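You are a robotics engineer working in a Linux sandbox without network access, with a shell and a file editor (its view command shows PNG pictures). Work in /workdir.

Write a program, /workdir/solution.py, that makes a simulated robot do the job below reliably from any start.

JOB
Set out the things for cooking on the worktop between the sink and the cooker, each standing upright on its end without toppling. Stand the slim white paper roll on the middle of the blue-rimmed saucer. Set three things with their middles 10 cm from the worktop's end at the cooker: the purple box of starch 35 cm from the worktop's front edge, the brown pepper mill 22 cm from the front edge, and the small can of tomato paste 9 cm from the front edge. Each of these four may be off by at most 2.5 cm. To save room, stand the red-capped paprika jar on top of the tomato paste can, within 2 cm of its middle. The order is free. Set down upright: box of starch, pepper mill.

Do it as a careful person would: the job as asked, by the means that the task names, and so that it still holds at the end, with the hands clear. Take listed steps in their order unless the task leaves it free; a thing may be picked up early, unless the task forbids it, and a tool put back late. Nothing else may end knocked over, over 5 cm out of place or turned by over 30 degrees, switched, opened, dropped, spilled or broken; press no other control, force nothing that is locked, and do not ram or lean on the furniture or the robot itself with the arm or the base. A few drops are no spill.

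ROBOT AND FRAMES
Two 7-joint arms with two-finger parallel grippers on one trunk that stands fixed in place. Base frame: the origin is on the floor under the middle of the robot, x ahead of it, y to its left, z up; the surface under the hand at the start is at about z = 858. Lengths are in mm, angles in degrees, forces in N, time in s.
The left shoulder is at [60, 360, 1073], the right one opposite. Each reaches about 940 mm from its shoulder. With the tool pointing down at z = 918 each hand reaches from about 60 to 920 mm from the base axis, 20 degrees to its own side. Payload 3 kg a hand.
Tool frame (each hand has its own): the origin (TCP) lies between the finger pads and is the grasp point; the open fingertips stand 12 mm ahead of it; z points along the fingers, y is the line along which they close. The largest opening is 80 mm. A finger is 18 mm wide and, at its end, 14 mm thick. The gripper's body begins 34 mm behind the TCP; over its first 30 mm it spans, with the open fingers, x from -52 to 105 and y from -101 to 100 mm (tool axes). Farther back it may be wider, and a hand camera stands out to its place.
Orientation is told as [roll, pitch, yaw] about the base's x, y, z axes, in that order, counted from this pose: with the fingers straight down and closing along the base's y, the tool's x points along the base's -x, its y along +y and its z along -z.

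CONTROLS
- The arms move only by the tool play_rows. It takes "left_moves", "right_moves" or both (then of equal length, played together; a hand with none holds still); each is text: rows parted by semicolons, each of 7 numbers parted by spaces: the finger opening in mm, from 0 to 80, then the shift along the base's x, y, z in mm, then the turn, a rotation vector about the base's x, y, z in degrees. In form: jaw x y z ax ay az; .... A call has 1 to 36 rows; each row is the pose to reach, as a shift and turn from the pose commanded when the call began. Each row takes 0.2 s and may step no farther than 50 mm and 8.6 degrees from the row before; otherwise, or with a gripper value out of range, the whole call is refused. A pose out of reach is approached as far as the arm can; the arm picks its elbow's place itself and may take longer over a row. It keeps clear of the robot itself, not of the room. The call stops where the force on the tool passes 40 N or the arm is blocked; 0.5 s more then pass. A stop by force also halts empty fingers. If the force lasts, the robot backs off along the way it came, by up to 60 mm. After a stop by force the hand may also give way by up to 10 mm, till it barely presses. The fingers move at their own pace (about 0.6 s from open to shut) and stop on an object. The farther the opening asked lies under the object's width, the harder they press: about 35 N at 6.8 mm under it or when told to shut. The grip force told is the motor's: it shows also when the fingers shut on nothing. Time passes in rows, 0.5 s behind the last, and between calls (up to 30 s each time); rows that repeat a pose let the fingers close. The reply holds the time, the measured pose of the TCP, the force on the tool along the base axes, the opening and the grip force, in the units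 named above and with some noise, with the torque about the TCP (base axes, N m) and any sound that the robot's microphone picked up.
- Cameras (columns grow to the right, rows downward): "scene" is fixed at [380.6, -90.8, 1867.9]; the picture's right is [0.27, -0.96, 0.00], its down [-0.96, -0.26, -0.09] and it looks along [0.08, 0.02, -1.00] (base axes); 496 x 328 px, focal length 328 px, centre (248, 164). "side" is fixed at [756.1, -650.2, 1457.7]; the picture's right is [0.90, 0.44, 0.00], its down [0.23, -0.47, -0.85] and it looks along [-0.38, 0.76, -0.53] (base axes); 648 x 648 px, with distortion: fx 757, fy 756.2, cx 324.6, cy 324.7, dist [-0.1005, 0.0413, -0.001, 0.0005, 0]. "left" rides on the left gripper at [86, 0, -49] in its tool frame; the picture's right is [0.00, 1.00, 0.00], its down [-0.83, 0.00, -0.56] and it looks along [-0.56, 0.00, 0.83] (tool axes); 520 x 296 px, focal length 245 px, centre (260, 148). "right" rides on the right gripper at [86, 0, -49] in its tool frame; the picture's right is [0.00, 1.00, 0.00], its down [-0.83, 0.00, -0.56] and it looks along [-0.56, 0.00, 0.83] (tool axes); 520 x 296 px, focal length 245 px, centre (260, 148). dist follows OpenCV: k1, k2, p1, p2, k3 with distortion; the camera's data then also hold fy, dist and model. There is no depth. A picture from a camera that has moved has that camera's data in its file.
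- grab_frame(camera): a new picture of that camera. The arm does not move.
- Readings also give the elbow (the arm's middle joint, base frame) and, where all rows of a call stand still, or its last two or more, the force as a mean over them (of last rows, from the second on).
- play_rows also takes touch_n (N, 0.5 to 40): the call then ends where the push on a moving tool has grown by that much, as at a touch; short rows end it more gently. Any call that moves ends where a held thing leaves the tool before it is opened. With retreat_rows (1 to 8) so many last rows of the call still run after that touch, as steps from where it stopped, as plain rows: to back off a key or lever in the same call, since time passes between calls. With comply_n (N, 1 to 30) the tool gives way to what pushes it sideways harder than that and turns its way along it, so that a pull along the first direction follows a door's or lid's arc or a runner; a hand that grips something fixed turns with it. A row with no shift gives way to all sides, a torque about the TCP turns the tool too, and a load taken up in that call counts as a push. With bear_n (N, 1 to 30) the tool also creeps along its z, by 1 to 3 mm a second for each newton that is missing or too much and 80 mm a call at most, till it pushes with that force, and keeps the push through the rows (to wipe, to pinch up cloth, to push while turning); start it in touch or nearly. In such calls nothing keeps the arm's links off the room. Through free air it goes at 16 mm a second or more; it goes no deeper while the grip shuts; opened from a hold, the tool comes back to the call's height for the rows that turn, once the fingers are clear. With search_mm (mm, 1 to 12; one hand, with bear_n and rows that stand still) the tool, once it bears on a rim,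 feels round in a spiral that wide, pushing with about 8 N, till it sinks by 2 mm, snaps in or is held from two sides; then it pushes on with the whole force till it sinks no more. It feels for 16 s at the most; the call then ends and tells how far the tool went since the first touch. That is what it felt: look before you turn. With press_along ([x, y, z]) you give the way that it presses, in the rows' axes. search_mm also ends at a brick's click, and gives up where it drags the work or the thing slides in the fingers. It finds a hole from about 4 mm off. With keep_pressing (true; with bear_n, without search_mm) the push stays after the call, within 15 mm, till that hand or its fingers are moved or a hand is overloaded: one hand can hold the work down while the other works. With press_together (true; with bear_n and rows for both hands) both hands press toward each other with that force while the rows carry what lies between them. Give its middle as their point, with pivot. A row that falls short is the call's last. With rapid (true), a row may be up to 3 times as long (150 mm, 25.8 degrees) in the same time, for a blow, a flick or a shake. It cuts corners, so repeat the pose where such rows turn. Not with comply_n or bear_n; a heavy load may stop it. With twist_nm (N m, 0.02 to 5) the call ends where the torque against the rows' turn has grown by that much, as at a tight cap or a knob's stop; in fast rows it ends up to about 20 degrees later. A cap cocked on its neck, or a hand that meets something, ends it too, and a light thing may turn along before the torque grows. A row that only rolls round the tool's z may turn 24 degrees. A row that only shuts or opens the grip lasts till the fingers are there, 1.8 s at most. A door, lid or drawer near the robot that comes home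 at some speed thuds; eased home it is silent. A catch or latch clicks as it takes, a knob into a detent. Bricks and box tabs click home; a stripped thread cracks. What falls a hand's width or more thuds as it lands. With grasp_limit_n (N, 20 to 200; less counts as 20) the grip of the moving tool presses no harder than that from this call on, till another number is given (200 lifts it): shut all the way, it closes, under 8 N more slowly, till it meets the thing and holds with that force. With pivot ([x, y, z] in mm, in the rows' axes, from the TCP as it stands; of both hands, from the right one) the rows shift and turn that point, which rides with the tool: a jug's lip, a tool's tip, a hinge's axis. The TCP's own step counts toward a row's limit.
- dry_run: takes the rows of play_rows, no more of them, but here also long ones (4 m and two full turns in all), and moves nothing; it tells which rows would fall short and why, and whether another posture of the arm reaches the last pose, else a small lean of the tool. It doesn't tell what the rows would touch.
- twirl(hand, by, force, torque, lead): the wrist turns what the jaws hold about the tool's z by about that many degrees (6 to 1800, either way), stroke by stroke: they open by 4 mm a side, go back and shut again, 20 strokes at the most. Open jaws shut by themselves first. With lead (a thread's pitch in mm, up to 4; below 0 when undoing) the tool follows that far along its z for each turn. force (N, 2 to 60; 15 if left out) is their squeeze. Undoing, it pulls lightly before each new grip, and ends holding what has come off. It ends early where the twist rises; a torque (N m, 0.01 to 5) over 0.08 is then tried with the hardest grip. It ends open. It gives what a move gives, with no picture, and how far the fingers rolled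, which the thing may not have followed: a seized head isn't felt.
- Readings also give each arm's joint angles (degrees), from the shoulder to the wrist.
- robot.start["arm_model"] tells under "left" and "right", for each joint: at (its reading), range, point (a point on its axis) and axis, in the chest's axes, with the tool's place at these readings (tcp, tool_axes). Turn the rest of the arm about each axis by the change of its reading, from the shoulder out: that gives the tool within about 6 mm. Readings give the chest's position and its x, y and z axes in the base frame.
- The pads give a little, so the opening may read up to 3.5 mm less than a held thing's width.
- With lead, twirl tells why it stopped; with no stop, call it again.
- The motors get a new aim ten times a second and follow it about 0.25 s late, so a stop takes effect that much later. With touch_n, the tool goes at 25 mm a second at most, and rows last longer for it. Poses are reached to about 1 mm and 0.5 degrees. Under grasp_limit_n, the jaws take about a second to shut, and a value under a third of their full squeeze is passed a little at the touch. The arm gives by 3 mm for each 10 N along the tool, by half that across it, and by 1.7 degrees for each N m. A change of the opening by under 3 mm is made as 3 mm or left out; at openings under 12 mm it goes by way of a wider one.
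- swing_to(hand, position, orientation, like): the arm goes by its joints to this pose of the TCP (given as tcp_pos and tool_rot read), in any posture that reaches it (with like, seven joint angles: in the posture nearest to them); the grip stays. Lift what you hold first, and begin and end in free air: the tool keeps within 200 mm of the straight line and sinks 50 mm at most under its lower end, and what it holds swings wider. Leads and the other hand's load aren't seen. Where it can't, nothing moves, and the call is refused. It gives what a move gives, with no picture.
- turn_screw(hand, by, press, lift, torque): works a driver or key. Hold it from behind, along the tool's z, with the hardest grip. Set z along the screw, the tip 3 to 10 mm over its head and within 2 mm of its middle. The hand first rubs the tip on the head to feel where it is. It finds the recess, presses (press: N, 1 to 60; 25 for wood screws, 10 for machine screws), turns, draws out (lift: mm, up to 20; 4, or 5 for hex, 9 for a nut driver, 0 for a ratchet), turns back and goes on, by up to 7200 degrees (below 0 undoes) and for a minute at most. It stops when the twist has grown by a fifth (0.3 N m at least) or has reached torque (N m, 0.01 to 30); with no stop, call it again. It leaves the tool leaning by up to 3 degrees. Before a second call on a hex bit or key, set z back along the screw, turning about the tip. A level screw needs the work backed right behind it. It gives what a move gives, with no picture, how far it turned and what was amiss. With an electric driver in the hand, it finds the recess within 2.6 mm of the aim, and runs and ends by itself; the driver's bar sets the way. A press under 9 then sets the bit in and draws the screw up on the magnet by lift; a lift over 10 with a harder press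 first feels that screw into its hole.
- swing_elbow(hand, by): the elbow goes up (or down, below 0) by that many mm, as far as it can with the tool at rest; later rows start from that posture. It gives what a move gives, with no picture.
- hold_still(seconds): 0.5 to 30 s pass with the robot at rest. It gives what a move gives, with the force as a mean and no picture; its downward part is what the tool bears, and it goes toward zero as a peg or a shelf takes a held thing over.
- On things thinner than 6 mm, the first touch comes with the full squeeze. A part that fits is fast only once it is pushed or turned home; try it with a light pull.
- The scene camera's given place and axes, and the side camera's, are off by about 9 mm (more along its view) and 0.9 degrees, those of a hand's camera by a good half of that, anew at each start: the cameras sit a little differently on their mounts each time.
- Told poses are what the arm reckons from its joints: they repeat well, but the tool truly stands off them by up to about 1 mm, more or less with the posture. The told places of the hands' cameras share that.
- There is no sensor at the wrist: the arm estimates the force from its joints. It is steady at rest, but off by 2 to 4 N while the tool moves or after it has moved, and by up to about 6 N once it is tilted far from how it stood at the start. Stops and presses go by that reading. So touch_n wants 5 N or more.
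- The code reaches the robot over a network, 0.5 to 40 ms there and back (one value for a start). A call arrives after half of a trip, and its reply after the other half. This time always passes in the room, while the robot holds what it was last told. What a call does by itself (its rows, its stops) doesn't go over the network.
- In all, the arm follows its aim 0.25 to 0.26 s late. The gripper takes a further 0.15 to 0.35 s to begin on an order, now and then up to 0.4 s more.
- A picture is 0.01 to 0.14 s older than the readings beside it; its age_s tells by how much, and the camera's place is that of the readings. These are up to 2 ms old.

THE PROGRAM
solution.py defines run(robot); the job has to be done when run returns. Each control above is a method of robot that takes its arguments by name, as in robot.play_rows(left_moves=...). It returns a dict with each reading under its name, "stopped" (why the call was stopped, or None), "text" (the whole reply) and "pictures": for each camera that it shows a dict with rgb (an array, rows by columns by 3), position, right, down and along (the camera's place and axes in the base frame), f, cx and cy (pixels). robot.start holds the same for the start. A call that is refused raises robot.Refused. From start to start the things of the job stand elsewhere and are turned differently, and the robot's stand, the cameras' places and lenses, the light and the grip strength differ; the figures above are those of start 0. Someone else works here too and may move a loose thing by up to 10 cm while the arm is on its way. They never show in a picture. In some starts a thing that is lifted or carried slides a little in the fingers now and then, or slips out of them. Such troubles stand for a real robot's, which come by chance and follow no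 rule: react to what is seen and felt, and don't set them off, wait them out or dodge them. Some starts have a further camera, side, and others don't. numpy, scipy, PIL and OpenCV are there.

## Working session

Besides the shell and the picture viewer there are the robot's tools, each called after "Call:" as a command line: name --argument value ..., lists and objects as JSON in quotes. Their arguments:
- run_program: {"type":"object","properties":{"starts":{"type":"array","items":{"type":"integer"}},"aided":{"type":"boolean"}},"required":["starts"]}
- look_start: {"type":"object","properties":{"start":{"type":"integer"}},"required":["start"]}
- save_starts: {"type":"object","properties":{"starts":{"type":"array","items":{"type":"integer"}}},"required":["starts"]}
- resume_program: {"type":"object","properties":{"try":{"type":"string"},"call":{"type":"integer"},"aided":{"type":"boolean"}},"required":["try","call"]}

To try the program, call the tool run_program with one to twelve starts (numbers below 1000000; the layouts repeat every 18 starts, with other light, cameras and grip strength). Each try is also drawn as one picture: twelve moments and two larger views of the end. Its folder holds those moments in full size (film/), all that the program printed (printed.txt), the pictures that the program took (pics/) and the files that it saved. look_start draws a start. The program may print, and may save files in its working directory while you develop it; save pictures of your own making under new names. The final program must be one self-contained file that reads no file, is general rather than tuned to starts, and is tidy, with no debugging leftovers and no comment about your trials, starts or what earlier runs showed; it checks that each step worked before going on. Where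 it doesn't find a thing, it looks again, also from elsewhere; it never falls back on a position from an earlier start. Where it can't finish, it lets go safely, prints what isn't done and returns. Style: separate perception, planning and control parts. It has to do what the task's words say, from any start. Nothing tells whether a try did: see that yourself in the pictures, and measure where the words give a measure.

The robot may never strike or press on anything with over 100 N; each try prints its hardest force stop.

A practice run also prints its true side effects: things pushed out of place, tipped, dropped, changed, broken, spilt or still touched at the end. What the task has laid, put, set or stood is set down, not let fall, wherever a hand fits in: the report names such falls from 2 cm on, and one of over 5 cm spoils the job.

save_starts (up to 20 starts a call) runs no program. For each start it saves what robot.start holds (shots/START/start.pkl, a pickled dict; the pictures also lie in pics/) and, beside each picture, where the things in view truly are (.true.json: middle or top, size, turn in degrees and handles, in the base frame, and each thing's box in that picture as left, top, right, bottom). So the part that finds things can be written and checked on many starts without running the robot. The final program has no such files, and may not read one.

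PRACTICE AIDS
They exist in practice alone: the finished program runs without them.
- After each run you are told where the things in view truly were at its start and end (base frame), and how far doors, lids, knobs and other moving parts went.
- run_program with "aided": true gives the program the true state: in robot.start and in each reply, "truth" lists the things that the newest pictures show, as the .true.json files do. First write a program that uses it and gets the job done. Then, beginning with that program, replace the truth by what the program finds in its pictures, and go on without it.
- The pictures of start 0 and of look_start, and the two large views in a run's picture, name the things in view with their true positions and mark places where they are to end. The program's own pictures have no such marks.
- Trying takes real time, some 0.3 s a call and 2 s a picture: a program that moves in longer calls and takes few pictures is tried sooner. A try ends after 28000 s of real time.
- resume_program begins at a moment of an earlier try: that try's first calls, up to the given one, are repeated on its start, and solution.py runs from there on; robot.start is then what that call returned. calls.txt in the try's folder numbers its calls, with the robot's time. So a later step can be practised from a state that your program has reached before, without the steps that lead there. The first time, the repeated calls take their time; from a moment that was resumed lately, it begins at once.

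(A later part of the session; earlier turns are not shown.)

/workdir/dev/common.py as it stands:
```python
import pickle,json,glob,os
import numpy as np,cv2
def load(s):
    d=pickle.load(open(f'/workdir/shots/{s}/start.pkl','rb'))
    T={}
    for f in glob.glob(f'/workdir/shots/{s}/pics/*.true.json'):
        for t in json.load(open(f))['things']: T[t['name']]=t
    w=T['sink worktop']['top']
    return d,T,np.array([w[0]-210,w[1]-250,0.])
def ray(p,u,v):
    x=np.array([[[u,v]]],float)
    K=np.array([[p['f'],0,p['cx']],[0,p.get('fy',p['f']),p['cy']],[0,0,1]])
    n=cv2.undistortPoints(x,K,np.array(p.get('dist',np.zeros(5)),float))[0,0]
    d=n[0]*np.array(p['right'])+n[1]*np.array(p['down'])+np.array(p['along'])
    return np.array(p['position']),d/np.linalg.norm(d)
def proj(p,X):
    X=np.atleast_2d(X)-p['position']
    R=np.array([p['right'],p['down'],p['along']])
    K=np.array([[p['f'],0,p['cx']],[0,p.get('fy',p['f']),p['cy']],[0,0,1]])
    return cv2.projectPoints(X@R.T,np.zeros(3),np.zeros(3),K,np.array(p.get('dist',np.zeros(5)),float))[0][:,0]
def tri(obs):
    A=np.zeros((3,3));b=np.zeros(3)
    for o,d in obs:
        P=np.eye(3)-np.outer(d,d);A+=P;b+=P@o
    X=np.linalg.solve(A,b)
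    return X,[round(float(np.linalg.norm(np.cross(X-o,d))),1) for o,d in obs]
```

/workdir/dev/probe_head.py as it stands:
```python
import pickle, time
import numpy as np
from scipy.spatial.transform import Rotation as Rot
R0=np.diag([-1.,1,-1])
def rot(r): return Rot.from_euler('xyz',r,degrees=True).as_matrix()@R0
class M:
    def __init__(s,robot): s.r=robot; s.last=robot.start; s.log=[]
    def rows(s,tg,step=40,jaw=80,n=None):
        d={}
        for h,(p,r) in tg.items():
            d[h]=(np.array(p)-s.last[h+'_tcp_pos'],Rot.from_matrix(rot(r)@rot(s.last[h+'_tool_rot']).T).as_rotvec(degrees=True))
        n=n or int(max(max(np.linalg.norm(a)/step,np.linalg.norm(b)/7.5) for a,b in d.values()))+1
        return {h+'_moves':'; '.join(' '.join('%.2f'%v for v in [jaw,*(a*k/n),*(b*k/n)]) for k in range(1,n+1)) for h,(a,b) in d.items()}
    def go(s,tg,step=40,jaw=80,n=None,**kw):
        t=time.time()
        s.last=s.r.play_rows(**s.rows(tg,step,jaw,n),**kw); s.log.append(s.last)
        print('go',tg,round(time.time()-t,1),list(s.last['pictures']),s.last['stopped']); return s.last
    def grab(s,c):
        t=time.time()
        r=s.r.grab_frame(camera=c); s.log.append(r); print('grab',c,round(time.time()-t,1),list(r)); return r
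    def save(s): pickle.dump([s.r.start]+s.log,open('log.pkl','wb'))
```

```bash
cd /workdir; ls runs/002_start0 runs/002_start0/pics | head -60; cut -c1-260 runs/002_start0/printed.txt; cat runs/002_start0/calls.txt | cut -c1-150 | head -20
cat > dev/mlog.py <<'E'
import sys,glob,cv2,numpy as np
out=sys.argv[1]; n=int(sys.argv[2]); fs=sys.argv[3:]
ims=[]
for f in fs:
    im=cv2.imread(f); cv2.putText(im,f.split('/')[-1][:-4],(5,14),0,0.45,(0,255,255),1); ims.append(im)
H=max(i.shape[0] for i in ims);W=max(i.shape[1] for i in ims);r=(len(ims)+n-1)//n
M=np.zeros((H*r,W*n,3),np.uint8)
for k,i in enumerate(ims): M[k//n*H:k//n*H+i.shape[0],k%n*W:k%n*W+i.shape[1]]=i
cv2.imwrite(out,M)
E
python3 dev/mlog.py dev/m1.png 4 $(ls runs/002_start0/pics/*.png | grep -E 'left|right' | tail -8) $(ls runs/002_start4/pics/*.png | grep -E 'left|right' | tail -8)
```

```text
runs/002_start0:
calls.txt
film
film.png
log.pkl
pics
printed.txt
solution.py

runs/002_start0/pics:
000_left.json
000_left.png
000_right.json
000_right.png
000_scene.json
000_scene.png
000_side.json
000_side.png
002_left.json
002_left.png
004_left.json
004_left.png
005_right.json
005_right.png
008_left.json
008_left.png
009_right.json
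009_right.png
011_left.json
011_left.png
012_right.json
012_right.png
015_left.json
015_left.png
016_right.json
016_right.png
go {'left': ([350, 330, 1233.5], [0, 0, 0]), 'right': ([350, -300, 1141.9], [0, 0, 0])} 3.3 [] None
clock: 1.8
left_tcp_pos: [350.2, 330.1, 1232.5]
left_tool_rot: [-0.2, -0.1, 0.0]
left_ft_force: [0.2, -0.9, 0.4]
left_moment: [0.05, 0.15, 0.33]
left_opening: 80.0
left_grip_force: 0.1
left_joint angles: [11.5, -48.0, -3.6, 136.2, -2.5, 91.5, 9.0]
left_elbow: [-115.1, 401.0, 1345.9]
right_tcp_pos: [350.2, -300.5, 1141.9]
right_tool_rot: [0.0, 0.0, 0.0]
right_ft_force: [0.3, 0.5, 0.2]
right_moment: [-0.27, -0.17, -0.14]
right_opening: 80.0
right_grip_force: 0.0
right_joint angles: [3.3, -49.5, 6.3, 150.2, 4.9, 79.1, 6.5]
right_elbow: [-126.9, -362.0, 1341.1]
left joints allow a turn about the tool's z of: [290.0, -190.0]
right joints allow a turn about the tool's z of: [170.0, -280.0]
chest position: [0.4, -0.2, 1073.1]
chest axes: [[1.0, 0.0, -0.0003], [0.0, 1.0, 0.0002], [0.0003, -0.0002, 1.0]]
['stopped', 'text', 'clock', 'left_tcp_pos', 'left_tool_rot', 'left_ft_force', 'left_moment', 'left_opening', 'left_grip_force', 'left_joint angles', 'left_elbow', 'right_tcp_pos', 'right_tool_rot', 'right_ft_force', 'right_moment', 'right_opening', 'right_gri
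grab left 0.4 ['stopped', 'text', 'taken', 'truth', 'pictures']
taken
go {'left': ([340, 330, 1290], [0, 10, -30]), 'right': ([340, -270, 1290], [0, 10, 30])} 2.6 [] None
[20.4, -40.3, -6.6, 120.9, -7.2, 108.8, -16.3] [12.1, -37.8, 4.6, 119.7, 0.3, 107.4, -14.3] [339.2, 329.9, 1291.0] [0.0, 9.9, -30.2] [339.3, -268.9, 1290.0] [-0.2, 9.7, 29.9] [-0.3, -1.2, 1.0] 3.3
grab left 0.4 ['stopped', 'text', 'taken', 'truth', 'pictures']
grab right 0.4 ['stopped', 'text', 'taken', 'truth', 'pictures']
go {'left': ([400, 400, 1250], [0, 0, -70]), 'right': ([400, -330, 1250], [0, 0, 70])} 3.1 [] None
[30.9, -43.2, -24.2, 127.1, -16.5, 93.4, -58.3] [20.9, -38.6, -10.6, 127.3, -6.9, 91.3, -57.8] [400.0, 399.8, 1249.2] [0.1, 0.2, -70.1] [400.5, -330.6, 1249.8] [0.3, 0.5, 70.3] [0.2, -1.2, 2.5] 5.0
grab left 0.6 ['stopped', 'text', 'taken', 'truth', 'pictures']
grab right 0.3 ['stopped', 'text', 'taken', 'truth', 'pictures']
go {'left': ([380, 250, 1250], [0, 30, 0]), 'right': ([380, -200, 1250], [0, 30, 0])} 5.5 [] None
[19.7, -19.0, -4.6, 110.3, 6.8, 117.6, 17.5] [10.7, -17.0, 7.7, 108.5, 11.9, 116.6, 20.5] [380.7, 249.8, 1250.8] [0.3, 30.0, 0.3] [379.7, -199.7, 1249.9] [-0.4, 29.7, -0.5] [-1.0, -0.4, -0.1] 7.8
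grab left 0.3 ['stopped', 'text', 'taken', 'truth', 'pictures']
grab right 0.3 ['stopped', 'text', 'taken', 'truth', 'pictures']
go {'left': ([300, 420, 1300], [0, 0, -45]), 'right': ([300, -380, 1300], [0, 0, 45])} 5.2 [] None
[26.5, -56.2, -18.4, 126.3, -15.7, 108.1, -33.8] [17.5, -53.4, -10.3, 127.3, -8.8, 105.6, -36.2] [300.0, 420.6, 1299.6] [-0.3, 0.0, -44.9] [301.0, -380.0, 1300.2] [-0.1, 0.2, 45.2] [-1.0, -2.3, 0.3] 10.7
grab left 0.5 ['stopped', 'text', 'taken', 'truth', 'pictures']
grab right 0.3 ['stopped', 'text', 'taken', 'truth', 'pictures']
{'stopped': None, 'text': 'right hand would fall short: row 2 (row 2: the arm is stretched; short by 182.0 mm and 0.0 degrees; no clear posture reaches the last pose from here)', 'right hand would fall short': 'row 2 (row 2: the arm is stretched; short by 182.
{'stopped': None, 'text': 'every row is in reach', 'every row is in reach': '', 'truth': [{'name': 'paper towel roll', 'centre': [634.0, -185.0, 975.0], 'size': [56.0, 56.0, 215.0], 'yaw': -72.0, 'tilt': 0, 'foot_top_z': [868.0, 1083.0]}, {'name': 'saucer', 'c
{'stopped': None, 'text': 'every row is in reach', 'every row is in reach': '', 'truth': [{'name': 'paper towel roll', 'centre': [634.0, -185.0, 975.0], 'size': [56.0, 56.0, 215.0], 'yaw': -72.0, 'tilt': 0, 'foot_top_z': [868.0, 1083.0]}, {'name': 'saucer', 'c
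1 1.8 s play_rows
2 1.8 s grab_frame
3 3.3 s play_rows
4 3.3 s grab_frame
5 3.3 s grab_frame
6 5.0 s play_rows
7 5.0 s grab_frame
8 5.0 s grab_frame
9 7.8 s play_rows
10 7.8 s grab_frame
11 7.9 s grab_frame
12 10.7 s play_rows
13 10.7 s grab_frame
14 10.7 s grab_frame
15 10.8 s dry_run
16 10.8 s dry_run
17 10.8 s dry_run
```

View /workdir/dev/m1.png

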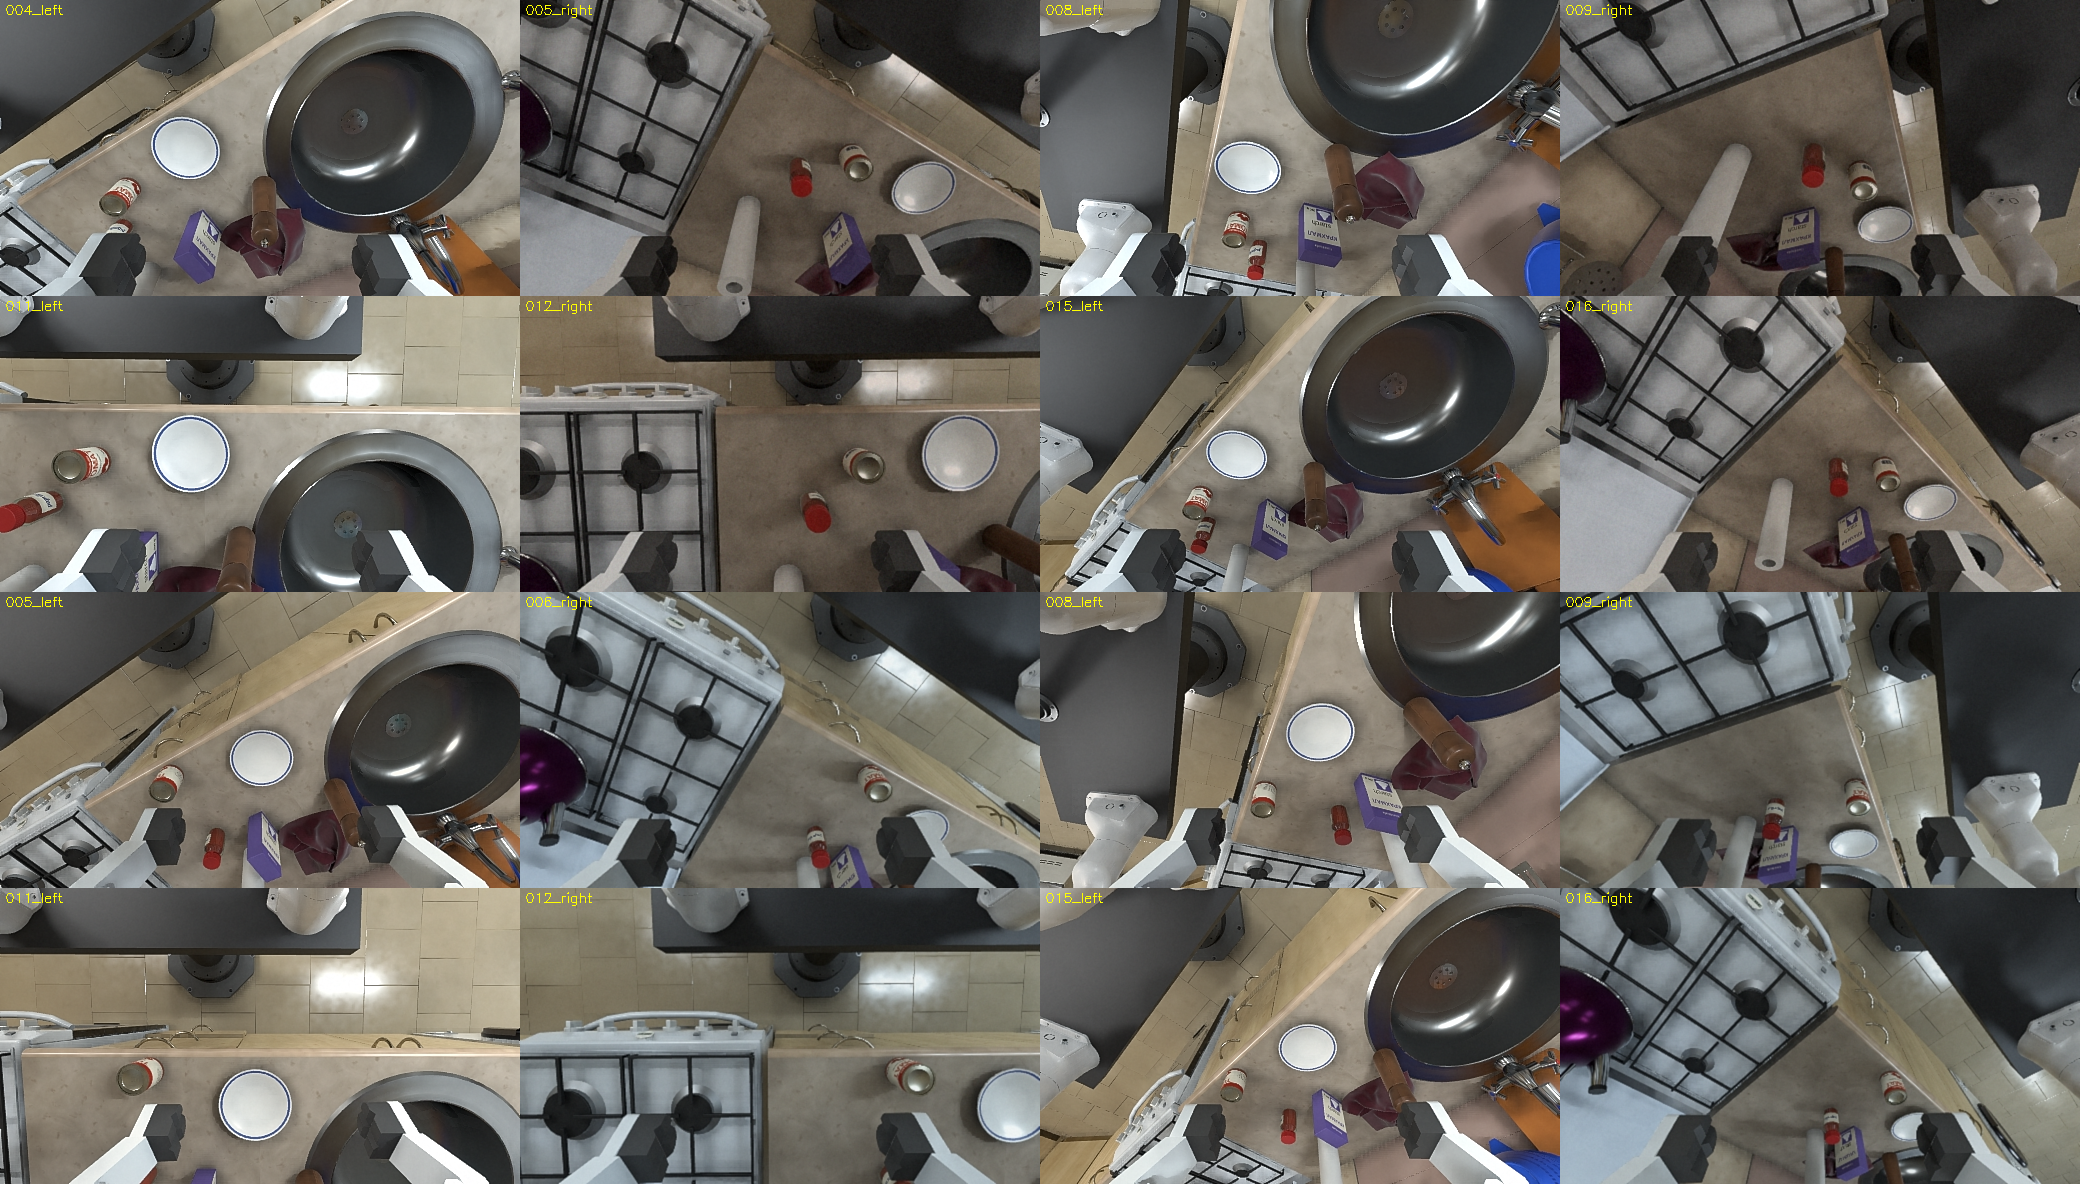

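```bash
cd /workdir; cat dev/probe_head.py > solution.py; cat >> solution.py <<'E'
def run(robot):
    m=M(robot)
    s=robot.start
    w=[t for t in s['truth'] if t['name']=='sink worktop'][0]['top']
    o=np.array([w[0]-210,w[1]-250,0])
    def P(h,u,v,z,p,y):
        if h=='left': v,y=600-v,-y
        return (o+[u,v,z],[0,p,y])
    def look(tg,cams):
        m.go(tg,step=45); m.r.hold_still(seconds=0.5); m.go(tg,n=1)
        for c in cams: m.grab(c)
    m.go({'left':([330,330,s['left_tcp_pos'][2]],[0,0,0]),'right':([330,-270,s['right_tcp_pos'][2]],[0,0,0])})
    look({'left':([330,330,1270],[0,15,0]),'right':([330,-270,1270],[0,15,0])},['left','right'])
    rest={h:P(h,50,-120,1290,-12,50) for h in ('left','right')}
    look(rest,['left','right'])
    for h in ('right','left'):
        for q in [(150,120,1200,20,0),(170,150,1200,0,95),(50,280,1270,-12,0),(140,330,1220,5,-55)]:
            look({h:P(h,*q)},[h])
        m.go({h:rest[h]})
    m.save()
E
cp solution.py dev/collect1.py
```

```text
(no output)
```

Call:
run_program --starts '[18,20,24,28,31,33]' --aided true

```text
start 18: the program ran to its end; ended at 54 s after 45 calls; force stops 0; side effects: none; picture: runs/003_start18/film.png
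truly, at the start (base frame, mm): paper towel roll middle [634.0, -185.0, 975.0], turned -72.0 degrees; saucer middle [384.0, 131.0, 879.0], turned -1.0 degrees; box of starch middle [580.0, 40.0, 933.0], turned 180.0 degrees; sink worktop top [500.0, -70.0, 868.0], turned -180.0 degrees; pepper mill middle [552.0, 221.0, 958.0], turned -90.0 degrees; tin middle [401.0, -53.0, 903.0], turned -180.0 degrees; spice jar middle [479.0, -139.0, 915.0], turned -130.0 degrees; pan grate middle [533.0, -463.0, 874.0], turned -90.0 degrees; burner cap middle [653.0, -463.0, 876.0], turned -90.0 degrees; skimmer middle [849.0, -150.0, 1206.0], turned -180.0 degrees; colander middle [824.0, 312.0, 1177.0], turned 176.0 degrees; turner middle [849.0, 50.0, 1204.0], turned 0.0 degrees; burner cap middle [413.0, -463.0, 876.0], turned -90.0 degrees; gas cooker hob cover middle [823.0, -583.0, 1168.0], turned to 91.0 degrees (shut 0.0, open 92.0); dish rag middle [721.0, 146.0, 880.0], its own corners [[739.0, 149.0, 870.0], [813.0, 52.0, 869.0], [617.0, 61.0, 901.0], [653.0, 238.0, 870.0]], 51% lying open; mixer tap spout middle [757.0, 460.0, 1052.0], turned to 0.0 degrees (shut -60.0, open 60.0)
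truly, at the end (base frame, mm): paper towel roll middle [634.0, -185.0, 975.0], turned -72.0 degrees; saucer middle [384.0, 131.0, 879.0], turned -1.0 degrees; box of starch middle [580.0, 40.0, 933.0], turned 180.0 degrees; sink worktop top [500.0, -70.0, 868.0], turned -180.0 degrees; pepper mill middle [552.0, 221.0, 958.0], turned -90.0 degrees; tin middle [401.0, -53.0, 903.0], turned -180.0 degrees; spice jar middle [479.0, -139.0, 915.0], turned -130.0 degrees; burner cap middle [413.0, -463.0, 876.0], turned -90.0 degrees
truly, parts that move: gas cooker hob cover turns from 0 (shut) to 92 (open) degrees: 91 at the start, 91 to 91 on the way, 91 at the end; mixer tap spout turns from -60 (shut) to 60 (open) degrees: 0 at the start, 0 to 0 on the way, 0 at the end; gas cooker ignition button slides from 0 (shut) to 3 (open) mm: -0 at the start, -0 to -0 on the way, -0 at the end
146.4], [0, 0, 0])} 5.4 [] None
go {'left': ([330, 330, 1270], [0, 15, 0]), 'right': ([330, -270, 1270], [0, 15, 0])} 3.8 [] None
go {'left': ([330, 330, 1270], [0, 15, 0]), 'right': ([330, -270, 1270], [0, 15, 0])} 1.6 [] None
grab left 0.5 ['stopped', 'text', 'taken', 'truth', 'pictures']
grab right 0.4 ['stopped', 'text', 'taken', 'truth', 'pictures']
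go {'left': (array([ 340.,  400., 1290.]), [0, -12, -50]), 'right': (array([ 340., -440., 1290.]), [0, -12, 50])} 4.1 [] None
go {'left': (array([ 340.,  400., 1290.]), [0, -12, -50]), 'right': (array([ 340., -440., 1290.]), [0, -12, 50])} 1.3 [] None
grab left 0.7 ['stopped', 'text', 'taken', 'truth', 'pictures']
grab right 0.4 ['stopped', 'text', 'taken', 'truth', 'pictures']
go {'right': (array([ 440., -200., 1200.]), [0, 20, 0])} 4.5 [] None
go {'right': (array([ 440., -200., 1200.]), [0, 20, 0])} 1.4 [] None
grab right 0.4 ['stopped', 'text', 'taken', 'truth', 'pictures']
go {'right': (array([ 460., -170., 1200.]), [0, 0, 95])} 6.7 [] None
go {'right': (array([ 460., -170., 1200.]), [0, 0, 95])} 1.7 [] None
grab right 0.4 ['stopped', 'text', 'taken', 'truth', 'pictures']
go {'right': (array([ 340.,  -40., 1270.]), [0, -12, 0])} 6.9 [] None
go {'right': (array([ 340.,  -40., 1270.]), [0, -12, 0])} 1.6 [] None
grab right 0.6 ['stopped', 'text', 'taken', 'truth', 'pictures']
go {'right': (array([ 430.,   10., 1220.]), [0, 5, -55])} 4.0 [] None
go {'right': (array([ 430.,   10., 1220.]), [0, 5, -55])} 1.4 [] None
grab right 0.5 ['stopped', 'text', 'taken', 'truth', 'pictures']
go {'right': (array([ 340., -440., 1290.]), [0, -12, 50])} 6.9 [] None
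go {'left': (array([ 440.,  160., 1200.]), [0, 20, 0])} 6.0 [] None
go {'left': (array([ 440.,  160., 1200.]), [0, 20, 0])} 2.8 [] None
grab left 0.7 ['stopped', 'text', 'taken', 'truth', 'pictures']
go {'left': (array([ 460.,  130., 1200.]), [0, 0, -95])} 6.6 [] None
go {'left': (array([ 460.,  130., 1200.]), [0, 0, -95])} 1.4 [] None
grab left 0.4 ['stopped', 'text', 'taken', 'truth', 'pictures']
go {'left': (array([ 340.,    0., 1270.]), [0, -12, 0])} 6.1 [] None
go {'left': (array([ 340.,    0., 1270.]), [0, -12, 0])} 1.5 [] None
grab left 0.5 ['stopped', 'text', 'taken', 'truth', 'pictures']
go {'left': (array([ 430.,  -50., 1220.]), [0, 5, 55])} 4.3 [] None
go {'left': (array([ 430.,  -50., 1220.]), [0, 5, 55])} 1.3 [] None
grab left 0.4 ['stopped', 'text', 'taken', 'truth', 'pictures']
go {'left': (array([ 340.,  400., 1290.]), [0, -12, -50])} 7.1 [] None

start 20: the program ran to its end; ended at 56 s after 45 calls; force stops 0; side effects: none; picture: runs/003_start20/film.png
truly, at the start (base frame, mm): paper towel roll middle [777.0, -33.0, 975.0], turned -113.0 degrees; saucer middle [527.0, 130.0, 879.0], turned 173.0 degrees; box of starch middle [680.0, 90.0, 933.0], turned 180.0 degrees; sink worktop top [600.0, -20.0, 868.0], turned 180.0 degrees; pepper mill middle [638.0, 303.0, 958.0], turned 49.0 degrees; tin middle [557.0, -74.0, 903.0], turned 40.0 degrees; spice jar middle [682.0, -26.0, 915.0], turned 34.0 degrees; pan grate middle [633.0, -413.0, 874.0], turned -90.0 degrees; masher middle [949.0, -195.0, 1216.0], turned 0.0 degrees; burner cap middle [513.0, -413.0, 876.0], turned -90.0 degrees; burner cap middle [753.0, -413.0, 876.0], turned -90.0 degrees; skimmer middle [949.0, -100.0, 1206.0], turned 180.0 degrees; colander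 middle [924.0, 361.0, 1177.0], turned 176.0 degrees; turner middle [949.0, 100.0, 1204.0], turned 0.0 degrees; gas cooker hob cover middle [923.0, -533.0, 1168.0], turned to 91.0 degrees (shut 0.0, open 92.0); mixer tap spout middle [857.0, 510.0, 1052.0], turned to 0.0 degrees (shut -60.0, open 60.0)
truly, at the end (base frame, mm): paper towel roll middle [777.0, -33.0, 975.0], turned -113.0 degrees; saucer middle [527.0, 130.0, 879.0], turned 173.0 degrees; box of starch middle [680.0, 90.0, 933.0], turned 180.0 degrees; sink worktop top [600.0, -20.0, 868.0], turned 180.0 degrees; pepper mill middle [638.0, 303.0, 958.0], turned 49.0 degrees; tin middle [557.0, -74.0, 903.0], turned 40.0 degrees; spice jar middle [682.0, -26.0, 915.0], turned 34.0 degrees; cooker hood fan slider middle [498.0, -373.0, 1705.0], slid to 0.0 (shut 0.0, open 69.0); burner cap middle [513.0, -413.0, 876.0], turned -90.0 degrees
truly, parts that move: gas cooker hob cover turns from 0 (shut) to 92 (open) degrees: 91 at the start, 91 to 91 on the way, 91 at the end; mixer tap spout turns from -60 (shut) to 60 (open) degrees: 0 at the start, 0 to 0 on the way, 0 at the end; gas cooker timer turns from 0 (shut) to 240 (open) degrees: 0 at the start, 0 to 0 on the way, 0 at the end; gas cooker oven knob turns from 0 (shut) to 270 (open) degrees: 0 at the start, 0 to 0 on the way, 0 at the end; cooker hood fan slider slides from 0 (shut) to 69 (open) mm: 0 at the start, 0 to 0 on the way, 0 at the end
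169.9], [0, 0, 0])} 5.5 [] None
go {'left': ([330, 330, 1270], [0, 15, 0]), 'right': ([330, -270, 1270], [0, 15, 0])} 3.8 [] None
go {'left': ([330, 330, 1270], [0, 15, 0]), 'right': ([330, -270, 1270], [0, 15, 0])} 1.8 [] None
grab left 0.5 ['stopped', 'text', 'taken', 'truth', 'pictures']
grab right 0.5 ['stopped', 'text', 'taken', 'truth', 'pictures']
go {'left': (array([ 440.,  450., 1290.]), [0, -12, -50]), 'right': (array([ 440., -390., 1290.]), [0, -12, 50])} 4.4 [] None
go {'left': (array([ 440.,  450., 1290.]), [0, -12, -50]), 'right': (array([ 440., -390., 1290.]), [0, -12, 50])} 1.4 [] None
grab left 0.6 ['stopped', 'text', 'taken', 'truth', 'pictures']
grab right 0.5 ['stopped', 'text', 'taken', 'truth', 'pictures']
go {'right': (array([ 540., -150., 1200.]), [0, 20, 0])} 4.4 [] None
go {'right': (array([ 540., -150., 1200.]), [0, 20, 0])} 1.4 [] None
grab right 0.5 ['stopped', 'text', 'taken', 'truth', 'pictures']
go {'right': (array([ 560., -120., 1200.]), [0, 0, 95])} 6.3 [] None
go {'right': (array([ 560., -120., 1200.]), [0, 0, 95])} 1.6 [] None
grab right 0.5 ['stopped', 'text', 'taken', 'truth', 'pictures']
go {'right': (array([ 440.,   10., 1270.]), [0, -12, 0])} 5.7 [] None
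go {'right': (array([ 440.,   10., 1270.]), [0, -12, 0])} 1.3 [] None
grab right 0.8 ['stopped', 'text', 'taken', 'truth', 'pictures']
go {'right': (array([ 530.,   60., 1220.]), [0, 5, -55])} 4.2 [] None
go {'right': (array([ 530.,   60., 1220.]), [0, 5, -55])} 1.4 [] None
grab right 0.5 ['stopped', 'text', 'taken', 'truth', 'pictures']
go {'right': (array([ 440., -390., 1290.]), [0, -12, 50])} 6.6 [] None
go {'left': (array([ 540.,  210., 1200.]), [0, 20, 0])} 5.6 [] None
go {'left': (array([ 540.,  210., 1200.]), [0, 20, 0])} 2.9 [] None
grab left 0.7 ['stopped', 'text', 'taken', 'truth', 'pictures']
go {'left': (array([ 560.,  180., 1200.]), [0, 0, -95])} 6.2 [] None
go {'left': (array([ 560.,  180., 1200.]), [0, 0, -95])} 1.4 [] None
grab left 0.5 ['stopped', 'text', 'taken', 'truth', 'pictures']
go {'left': (array([ 440.,   50., 1270.]), [0, -12, 0])} 6.3 [] None
go {'left': (array([ 440.,   50., 1270.]), [0, -12, 0])} 1.3 [] None
grab left 0.5 ['stopped', 'text', 'taken', 'truth', 'pictures']
go {'left': (array([ 530.,    0., 1220.]), [0, 5, 55])} 4.1 [] None
go {'left': (array([ 530.,    0., 1220.]), [0, 5, 55])} 1.4 [] None
grab left 0.7 ['stopped', 'text', 'taken', 'truth', 'pictures']
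go {'left': (array([ 440.,  450., 1290.]), [0, -12, -50])} 8.1 [] None

start 24: the program ran to its end; ended at 56 s after 45 calls; force stops 0; side effects: none; picture: runs/003_start24/film.png
truly, at the start (base frame, mm): paper towel roll middle [553.0, -140.0, 975.0], turned 48.0 degrees; saucer middle [449.0, 187.0, 879.0], turned 172.0 degrees; box of starch middle [630.0, 90.0, 933.0], turned 180.0 degrees; sink worktop top [550.0, -20.0, 868.0], turned 180.0 degrees; pepper mill middle [600.0, 161.0, 958.0], turned 31.0 degrees; tin middle [590.0, -28.0, 903.0], turned 120.0 degrees; spice jar middle [390.0, 49.0, 915.0], turned 17.0 degrees; burner cap middle [463.0, -413.0, 876.0], turned -90.0 degrees; pan grate middle [583.0, -413.0, 874.0], turned -90.0 degrees; oven mitt middle [897.0, 184.0, 1237.0], turned 34.0 degrees; dish rag middle [772.0, 196.0, 880.0], its own corners [[789.0, 198.0, 870.0], [863.0, 102.0, 869.0], [667.0, 110.0, 901.0], [703.0, 288.0, 870.0]], 51% lying open; masher middle [899.0, -195.0, 1216.0], turned 0.0 degrees; turner middle [899.0, 100.0, 1204.0], turned 0.0 degrees; colander middle [874.0, 361.0, 1177.0], turned 176.0 degrees; skimmer middle [899.0, -100.0, 1206.0], turned 180.0 degrees; ladle middle [904.0, -5.0, 1210.0], turned 180.0 degrees
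truly, at the end (base frame, mm): paper towel roll middle [553.0, -140.0, 975.0], turned 48.0 degrees; saucer middle [449.0, 187.0, 879.0], turned 172.0 degrees; box of starch middle [630.0, 90.0, 933.0], turned 180.0 degrees; sink worktop top [550.0, -20.0, 868.0], turned 180.0 degrees; pepper mill middle [600.0, 161.0, 958.0], turned 31.0 degrees; tin middle [590.0, -28.0, 903.0], turned 120.0 degrees; spice jar middle [390.0, 49.0, 915.0], turned 17.0 degrees; burner cap middle [463.0, -413.0, 876.0], turned -90.0 degrees
truly, parts that move: gas cooker ignition button slides from 0 (shut) to 3 (open) mm: -0 at the start, -0 to -0 on the way, -0 at the end; gas cooker oven light button slides from 0 (shut) to 3 (open) mm: -0 at the start, -0 to -0 on the way, -0 at the end
235.6], [0, 0, 0])} 4.7 [] None
go {'left': ([330, 330, 1270], [0, 15, 0]), 'right': ([330, -270, 1270], [0, 15, 0])} 3.5 [] None
go {'left': ([330, 330, 1270], [0, 15, 0]), 'right': ([330, -270, 1270], [0, 15, 0])} 1.8 [] None
grab left 0.5 ['stopped', 'text', 'taken', 'truth', 'pictures']
grab right 0.5 ['stopped', 'text', 'taken', 'truth', 'pictures']
go {'left': (array([ 390.,  450., 1290.]), [0, -12, -50]), 'right': (array([ 390., -390., 1290.]), [0, -12, 50])} 4.3 [] None
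go {'left': (array([ 390.,  450., 1290.]), [0, -12, -50]), 'right': (array([ 390., -390., 1290.]), [0, -12, 50])} 1.3 [] None
grab left 0.7 ['stopped', 'text', 'taken', 'truth', 'pictures']
grab right 0.5 ['stopped', 'text', 'taken', 'truth', 'pictures']
go {'right': (array([ 490., -150., 1200.]), [0, 20, 0])} 5.2 [] None
go {'right': (array([ 490., -150., 1200.]), [0, 20, 0])} 2.7 [] None
grab right 0.5 ['stopped', 'text', 'taken', 'truth', 'pictures']
go {'right': (array([ 510., -120., 1200.]), [0, 0, 95])} 5.8 [] None
go {'right': (array([ 510., -120., 1200.]), [0, 0, 95])} 1.4 [] None
grab right 0.5 ['stopped', 'text', 'taken', 'truth', 'pictures']
go {'right': (array([ 390.,   10., 1270.]), [0, -12, 0])} 5.8 [] None
go {'right': (array([ 390.,   10., 1270.]), [0, -12, 0])} 1.6 [] None
grab right 0.5 ['stopped', 'text', 'taken', 'truth', 'pictures']
go {'right': (array([ 480.,   60., 1220.]), [0, 5, -55])} 4.4 [] None
go {'right': (array([ 480.,   60., 1220.]), [0, 5, -55])} 1.4 [] None
grab right 0.5 ['stopped', 'text', 'taken', 'truth', 'pictures']
go {'right': (array([ 390., -390., 1290.]), [0, -12, 50])} 6.8 [] None
go {'left': (array([ 490.,  210., 1200.]), [0, 20, 0])} 5.7 [] None
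go {'left': (array([ 490.,  210., 1200.]), [0, 20, 0])} 2.6 [] None
grab left 0.7 ['stopped', 'text', 'taken', 'truth', 'pictures']
go {'left': (array([ 510.,  180., 1200.]), [0, 0, -95])} 6.2 [] None
go {'left': (array([ 510.,  180., 1200.]), [0, 0, -95])} 1.4 [] None
grab left 0.4 ['stopped', 'text', 'taken', 'truth', 'pictures']
go {'left': (array([ 390.,   50., 1270.]), [0, -12, 0])} 6.6 [] None
go {'left': (array([ 390.,   50., 1270.]), [0, -12, 0])} 1.4 [] None
grab left 0.4 ['stopped', 'text', 'taken', 'truth', 'pictures']
go {'left': (array([ 480.,    0., 1220.]), [0, 5, 55])} 4.2 [] None
go {'left': (array([ 480.,    0., 1220.]), [0, 5, 55])} 1.4 [] None
grab left 0.6 ['stopped', 'text', 'taken', 'truth', 'pictures']
go {'left': (array([ 390.,  450., 1290.]), [0, -12, -50])} 6.9 [] None

start 28: the program ran to its end; ended at 56 s after 45 calls; force stops 0; side effects: none; picture: runs/003_start28/film.png
truly, at the start (base frame, mm): paper towel roll middle [641.0, -100.0, 975.0], turned 71.0 degrees; saucer middle [403.0, 171.0, 879.0], turned 96.0 degrees; box of starch middle [580.0, 90.0, 933.0], turned 180.0 degrees; sink worktop top [500.0, -20.0, 868.0], turned 180.0 degrees; pepper mill middle [553.0, 273.0, 958.0], turned 116.0 degrees; tin middle [324.0, -95.0, 903.0], turned -166.0 degrees; spice jar middle [426.0, 46.0, 915.0], turned -177.0 degrees; oven mitt middle [847.0, 184.0, 1237.0], turned 34.0 degrees; pan grate middle [533.0, -413.0, 874.0], turned -90.0 degrees; colander middle [824.0, 361.0, 1177.0], turned 176.0 degrees; masher middle [849.0, -195.0, 1216.0], turned 0.0 degrees; burner cap middle [413.0, -413.0, 876.0], turned -90.0 degrees; turner middle [849.0, 100.0, 1204.0], turned 0.0 degrees; skimmer middle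 [849.0, -100.0, 1206.0], turned 180.0 degrees; burner cap middle [653.0, -413.0, 876.0], turned -90.0 degrees; dish rag middle [722.0, 196.0, 880.0], its own corners [[739.0, 198.0, 870.0], [813.0, 102.0, 869.0], [617.0, 110.0, 901.0], [653.0, 288.0, 870.0]], 51% lying open
truly, at the end (base frame, mm): paper towel roll middle [641.0, -100.0, 975.0], turned 71.0 degrees; saucer middle [403.0, 171.0, 879.0], turned 96.0 degrees; box of starch middle [580.0, 90.0, 933.0], turned 180.0 degrees; sink worktop top [500.0, -20.0, 868.0], turned 180.0 degrees; pepper mill middle [553.0, 273.0, 958.0], turned 116.0 degrees; tin middle [324.0, -95.0, 903.0], turned -166.0 degrees; spice jar middle [426.0, 46.0, 915.0], turned -177.0 degrees; burner cap middle [413.0, -413.0, 876.0], turned -90.0 degrees
truly, parts that move: gas cooker ignition button slides from 0 (shut) to 3 (open) mm: -0 at the start, -0 to -0 on the way, -0 at the end; gas cooker oven light button slides from 0 (shut) to 3 (open) mm: -0 at the start, -0 to -0 on the way, -0 at the end; gas cooker timer turns from 0 (shut) to 240 (open) degrees: 0 at the start, 0 to 0 on the way, 0 at the end; gas cooker oven knob turns from 0 (shut) to 270 (open) degrees: 0 at the start, 0 to 0 on the way, 0 at the end
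151.7], [0, 0, 0])} 4.6 [] None
go {'left': ([330, 330, 1270], [0, 15, 0]), 'right': ([330, -270, 1270], [0, 15, 0])} 2.3 [] None
go {'left': ([330, 330, 1270], [0, 15, 0]), 'right': ([330, -270, 1270], [0, 15, 0])} 2.7 [] None
grab left 0.7 ['stopped', 'text', 'taken', 'truth', 'pictures']
grab right 0.4 ['stopped', 'text', 'taken', 'truth', 'pictures']
go {'left': (array([ 340.,  450., 1290.]), [0, -12, -50]), 'right': (array([ 340., -390., 1290.]), [0, -12, 50])} 4.3 [] None
go {'left': (array([ 340.,  450., 1290.]), [0, -12, -50]), 'right': (array([ 340., -390., 1290.]), [0, -12, 50])} 1.3 [] None
grab left 0.6 ['stopped', 'text', 'taken', 'truth', 'pictures']
grab right 0.4 ['stopped', 'text', 'taken', 'truth', 'pictures']
go {'right': (array([ 440., -150., 1200.]), [0, 20, 0])} 5.3 [] None
go {'right': (array([ 440., -150., 1200.]), [0, 20, 0])} 3.0 [] None
grab right 0.5 ['stopped', 'text', 'taken', 'truth', 'pictures']
go {'right': (array([ 460., -120., 1200.]), [0, 0, 95])} 6.2 [] None
go {'right': (array([ 460., -120., 1200.]), [0, 0, 95])} 1.4 [] None
grab right 0.5 ['stopped', 'text', 'taken', 'truth', 'pictures']
go {'right': (array([ 340.,   10., 1270.]), [0, -12, 0])} 6.4 [] None
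go {'right': (array([ 340.,   10., 1270.]), [0, -12, 0])} 1.7 [] None
grab right 0.5 ['stopped', 'text', 'taken', 'truth', 'pictures']
go {'right': (array([ 430.,   60., 1220.]), [0, 5, -55])} 4.3 [] None
go {'right': (array([ 430.,   60., 1220.]), [0, 5, -55])} 1.5 [] None
grab right 0.5 ['stopped', 'text', 'taken', 'truth', 'pictures']
go {'right': (array([ 340., -390., 1290.]), [0, -12, 50])} 7.3 [] None
go {'left': (array([ 440.,  210., 1200.]), [0, 20, 0])} 5.6 [] None
go {'left': (array([ 440.,  210., 1200.]), [0, 20, 0])} 2.7 [] None
grab left 0.6 ['stopped', 'text', 'taken', 'truth', 'pictures']
go {'left': (array([ 460.,  180., 1200.]), [0, 0, -95])} 6.5 [] None
go {'left': (array([ 460.,  180., 1200.]), [0, 0, -95])} 1.4 [] None
grab left 0.4 ['stopped', 'text', 'taken', 'truth', 'pictures']
go {'left': (array([ 340.,   50., 1270.]), [0, -12, 0])} 6.1 [] None
go {'left': (array([ 340.,   50., 1270.]), [0, -12, 0])} 1.3 [] None
grab left 0.5 ['stopped', 'text', 'taken', 'truth', 'pictures']
go {'left': (array([ 430.,    0., 1220.]), [0, 5, 55])} 4.5 [] None
go {'left': (array([ 430.,    0., 1220.]), [0, 5, 55])} 1.5 [] None
grab left 0.5 ['stopped', 'text', 'taken', 'truth', 'pictures']
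go {'left': (array([ 340.,  450., 1290.]), [0, -12, -50])} 7.2 [] None

start 31: the program ran to its end; ended at 51 s after 45 calls; force stops 0; side effects: none; picture: runs/003_start31/film.png
truly, at the start (base frame, mm): paper towel roll middle [569.0, -164.0, 975.0], turned 98.0 degrees; saucer middle [375.0, 70.0, 879.0], turned 98.0 degrees; box of starch middle [580.0, 40.0, 933.0], turned 180.0 degrees; sink worktop top [500.0, -70.0, 868.0], turned -180.0 degrees; pepper mill middle [569.0, 113.0, 958.0], turned 156.0 degrees; tin middle [337.0, -99.0, 903.0], turned 155.0 degrees; spice jar middle [466.0, -73.0, 915.0], turned 159.0 degrees; masher middle [849.0, -245.0, 1216.0], turned 0.0 degrees; pan grate middle [533.0, -463.0, 874.0], turned -90.0 degrees; burner cap middle [413.0, -463.0, 876.0], turned -90.0 degrees; skimmer middle [849.0, -150.0, 1206.0], turned -180.0 degrees; oven mitt middle [847.0, 134.0, 1237.0], turned 34.0 degrees; turner middle [849.0, 50.0, 1204.0], turned 0.0 degrees; burner cap middle [653.0, -463.0, 876.0], turned -90.0 degrees; ladle middle [854.0, -55.0, 1210.0], turned 180.0 degrees; colander middle [824.0, 312.0, 1177.0], turned 176.0 degrees
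truly, at the end (base frame, mm): paper towel roll middle [569.0, -164.0, 975.0], turned 98.0 degrees; saucer middle [375.0, 70.0, 879.0], turned 98.0 degrees; box of starch middle [580.0, 40.0, 933.0], turned 180.0 degrees; sink worktop top [500.0, -70.0, 868.0], turned -180.0 degrees; pepper mill middle [569.0, 113.0, 958.0], turned 156.0 degrees; tin middle [337.0, -99.0, 903.0], turned 155.0 degrees; spice jar middle [466.0, -73.0, 915.0], turned 159.0 degrees; burner cap middle [413.0, -463.0, 876.0], turned -90.0 degrees
truly, parts that move: gas cooker ignition button slides from 0 (shut) to 3 (open) mm: -0 at the start, -0 to -0 on the way, -0 at the end; gas cooker oven light button slides from 0 (shut) to 3 (open) mm: -0 at the start, -0 to -0 on the way, -0 at the end; gas cooker timer turns from 0 (shut) to 240 (open) degrees: 0 at the start, 0 to 0 on the way, 0 at the end
186.4], [0, 0, 0])} 4.1 [] None
go {'left': ([330, 330, 1270], [0, 15, 0]), 'right': ([330, -270, 1270], [0, 15, 0])} 2.5 [] None
go {'left': ([330, 330, 1270], [0, 15, 0]), 'right': ([330, -270, 1270], [0, 15, 0])} 1.5 [] None
grab left 0.4 ['stopped', 'text', 'taken', 'truth', 'pictures']
grab right 0.4 ['stopped', 'text', 'taken', 'truth', 'pictures']
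go {'left': (array([ 340.,  400., 1290.]), [0, -12, -50]), 'right': (array([ 340., -440., 1290.]), [0, -12, 50])} 4.4 [] None
go {'left': (array([ 340.,  400., 1290.]), [0, -12, -50]), 'right': (array([ 340., -440., 1290.]), [0, -12, 50])} 1.6 [] None
grab left 0.7 ['stopped', 'text', 'taken', 'truth', 'pictures']
grab right 0.5 ['stopped', 'text', 'taken', 'truth', 'pictures']
go {'right': (array([ 440., -200., 1200.]), [0, 20, 0])} 4.3 [] None
go {'right': (array([ 440., -200., 1200.]), [0, 20, 0])} 1.6 [] None
grab right 0.6 ['stopped', 'text', 'taken', 'truth', 'pictures']
go {'right': (array([ 460., -170., 1200.]), [0, 0, 95])} 6.2 [] None
go {'right': (array([ 460., -170., 1200.]), [0, 0, 95])} 1.3 [] None
grab right 0.5 ['stopped', 'text', 'taken', 'truth', 'pictures']
go {'right': (array([ 340.,  -40., 1270.]), [0, -12, 0])} 6.4 [] None
go {'right': (array([ 340.,  -40., 1270.]), [0, -12, 0])} 1.5 [] None
grab right 0.5 ['stopped', 'text', 'taken', 'truth', 'pictures']
go {'right': (array([ 430.,   10., 1220.]), [0, 5, -55])} 4.4 [] None
go {'right': (array([ 430.,   10., 1220.]), [0, 5, -55])} 1.5 [] None
grab right 0.5 ['stopped', 'text', 'taken', 'truth', 'pictures']
go {'right': (array([ 340., -440., 1290.]), [0, -12, 50])} 7.1 [] None
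go {'left': (array([ 440.,  160., 1200.]), [0, 20, 0])} 3.9 [] None
go {'left': (array([ 440.,  160., 1200.]), [0, 20, 0])} 1.4 [] None
grab left 0.4 ['stopped', 'text', 'taken', 'truth', 'pictures']
go {'left': (array([ 460.,  130., 1200.]), [0, 0, -95])} 5.8 [] None
go {'left': (array([ 460.,  130., 1200.]), [0, 0, -95])} 1.5 [] None
grab left 0.4 ['stopped', 'text', 'taken', 'truth', 'pictures']
go {'left': (array([ 340.,    0., 1270.]), [0, -12, 0])} 6.4 [] None
go {'left': (array([ 340.,    0., 1270.]), [0, -12, 0])} 1.4 [] None
grab left 0.5 ['stopped', 'text', 'taken', 'truth', 'pictures']
go {'left': (array([ 430.,  -50., 1220.]), [0, 5, 55])} 4.5 [] None
go {'left': (array([ 430.,  -50., 1220.]), [0, 5, 55])} 1.3 [] None
grab left 0.4 ['stopped', 'text', 'taken', 'truth', 'pictures']
go {'left': (array([ 340.,  400., 1290.]), [0, -12, -50])} 6.8 [] None

start 33: the program ran to its end; ended at 55 s after 45 calls; force stops 0; side effects: none; picture: runs/003_start33/film.png
truly, at the start (base frame, mm): paper towel roll middle [778.0, -100.0, 975.0], turned 152.0 degrees; saucer middle [490.0, 197.0, 879.0], turned -28.0 degrees; box of starch middle [680.0, 90.0, 933.0], turned 180.0 degrees; sink worktop top [600.0, -20.0, 868.0], turned -180.0 degrees; pepper mill middle [661.0, 242.0, 958.0], turned -43.0 degrees; tin middle [422.0, -125.0, 903.0], turned -139.0 degrees; spice jar middle [648.0, -74.0, 915.0], turned 25.0 degrees; burner cap middle [513.0, -413.0, 876.0], turned -90.0 degrees; pan grate middle [633.0, -413.0, 874.0], turned -90.0 degrees; dish rag middle [821.0, 196.0, 880.0], its own corners [[839.0, 199.0, 870.0], [913.0, 102.0, 869.0], [717.0, 111.0, 901.0], [753.0, 288.0, 870.0]], 51% lying open; turner middle [949.0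, 100.0, 1204.0], turned 0.0 degrees; masher middle [949.0, -195.0, 1216.0], turned 0.0 degrees; burner cap middle [753.0, -413.0, 876.0], turned -90.0 degrees; ladle middle [954.0, -5.0, 1210.0], turned 180.0 degrees; skimmer middle [949.0, -100.0, 1206.0], turned -180.0 degrees
truly, at the end (base frame, mm): paper towel roll middle [778.0, -100.0, 975.0], turned 152.0 degrees; saucer middle [490.0, 197.0, 879.0], turned -28.0 degrees; box of starch middle [680.0, 90.0, 933.0], turned 180.0 degrees; sink worktop top [600.0, -20.0, 868.0], turned -180.0 degrees; pepper mill middle [661.0, 242.0, 958.0], turned -43.0 degrees; tin middle [422.0, -125.0, 903.0], turned -139.0 degrees; spice jar middle [648.0, -74.0, 915.0], turned 25.0 degrees; burner cap middle [513.0, -413.0, 876.0], turned -90.0 degrees
truly, parts that move: gas cooker timer turns from 0 (shut) to 240 (open) degrees: 0 at the start, 0 to 0 on the way, 0 at the end
203.8], [0, 0, 0])} 5.0 [] None
go {'left': ([330, 330, 1270], [0, 15, 0]), 'right': ([330, -270, 1270], [0, 15, 0])} 3.3 [] None
go {'left': ([330, 330, 1270], [0, 15, 0]), 'right': ([330, -270, 1270], [0, 15, 0])} 2.8 [] None
grab left 0.5 ['stopped', 'text', 'taken', 'truth', 'pictures']
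grab right 0.4 ['stopped', 'text', 'taken', 'truth', 'pictures']
go {'left': (array([ 440.,  450., 1290.]), [0, -12, -50]), 'right': (array([ 440., -390., 1290.]), [0, -12, 50])} 4.4 [] None
go {'left': (array([ 440.,  450., 1290.]), [0, -12, -50]), 'right': (array([ 440., -390., 1290.]), [0, -12, 50])} 1.4 [] None
grab left 0.6 ['stopped', 'text', 'taken', 'truth', 'pictures']
grab right 0.4 ['stopped', 'text', 'taken', 'truth', 'pictures']
go {'right': (array([ 540., -150., 1200.]), [0, 20, 0])} 4.3 [] None
go {'right': (array([ 540., -150., 1200.]), [0, 20, 0])} 1.3 [] None
grab right 0.5 ['stopped', 'text', 'taken', 'truth', 'pictures']
go {'right': (array([ 560., -120., 1200.]), [0, 0, 95])} 6.0 [] None
go {'right': (array([ 560., -120., 1200.]), [0, 0, 95])} 1.4 [] None
grab right 0.4 ['stopped', 'text', 'taken', 'truth', 'pictures']
go {'right': (array([ 440.,   10., 1270.]), [0, -12, 0])} 6.2 [] None
go {'right': (array([ 440.,   10., 1270.]), [0, -12, 0])} 1.6 [] None
grab right 0.5 ['stopped', 'text', 'taken', 'truth', 'pictures']
go {'right': (array([ 530.,   60., 1220.]), [0, 5, -55])} 4.2 [] None
go {'right': (array([ 530.,   60., 1220.]), [0, 5, -55])} 1.3 [] None
grab right 0.4 ['stopped', 'text', 'taken', 'truth', 'pictures']
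go {'right': (array([ 440., -390., 1290.]), [0, -12, 50])} 7.2 [] None
go {'left': (array([ 540.,  210., 1200.]), [0, 20, 0])} 5.7 [] None
go {'left': (array([ 540.,  210., 1200.]), [0, 20, 0])} 2.6 [] None
grab left 0.6 ['stopped', 'text', 'taken', 'truth', 'pictures']
go {'left': (array([ 560.,  180., 1200.]), [0, 0, -95])} 6.0 [] None
go {'left': (array([ 560.,  180., 1200.]), [0, 0, -95])} 1.4 [] None
grab left 0.4 ['stopped', 'text', 'taken', 'truth', 'pictures']
go {'left': (array([ 440.,   50., 1270.]), [0, -12, 0])} 6.3 [] None
go {'left': (array([ 440.,   50., 1270.]), [0, -12, 0])} 1.4 [] None
grab left 0.4 ['stopped', 'text', 'taken', 'truth', 'pictures']
go {'left': (array([ 530.,    0., 1220.]), [0, 5, 55])} 4.2 [] None
go {'left': (array([ 530.,    0., 1220.]), [0, 5, 55])} 1.3 [] None
grab left 0.7 ['stopped', 'text', 'taken', 'truth', 'pictures']
go {'left': (array([ 440.,  450., 1290.]), [0, -12, -50])} 7.5 [] None
```

```bash
cd /workdir; python3 dev/mlog.py dev/m1.png 3 $(ls runs/003_start24/pics/*.png | grep -v 000_)
cat >> dev/common.py <<'E'
NAMES={'roll':'paper towel roll','saucer':'saucer','box':'box of starch','mill':'pepper mill','can':'tin','jar':'spice jar'}
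def loadrun(d):
    L=pickle.load(open(d+'/log.pkl','rb')); T={}; views=[]; last=L[0]
    for r in L:
        for t in r.get('truth',[]): T.setdefault(t['name'],t)
        if 'clock' in r: last=r
        for c,p in r['pictures'].items():
            if c in('left','right'): views.append((c,p,last))
    w=T['sink worktop']['top']
    return L,views,T,np.array([w[0]-210,w[1]-250,0.])
E
cat > dev/crop.py <<'E'
from common import *
rows=[]
for n,ss in [('mill',[5,1,6,14]),('jar',[5,6,0,15]),('can',[5,6,0,15])]:
    row=[]
    for s in ss:
        d,T,o=load(s);p=d['pictures']['side'];t=T[NAMES[n]]
        c=proj(p,np.array(t['centre']))[0];dist=np.linalg.norm(p['position']-t['centre'])
        h=(t['size'][2]*0.5+25)*p['f']/dist
        k=200/h
        M=np.array([[k,0,150-k*c[0]],[0,k,200-k*c[1]]])
        row.append(cv2.warpAffine(p['rgb'][:,:,::-1],M,(300,400),flags=cv2.INTER_CUBIC))
    rows.append(np.hstack(row))
cv2.imwrite('m2.png',np.vstack(rows))
E
cd dev; python3 crop.py
```

```text
(no output)
```

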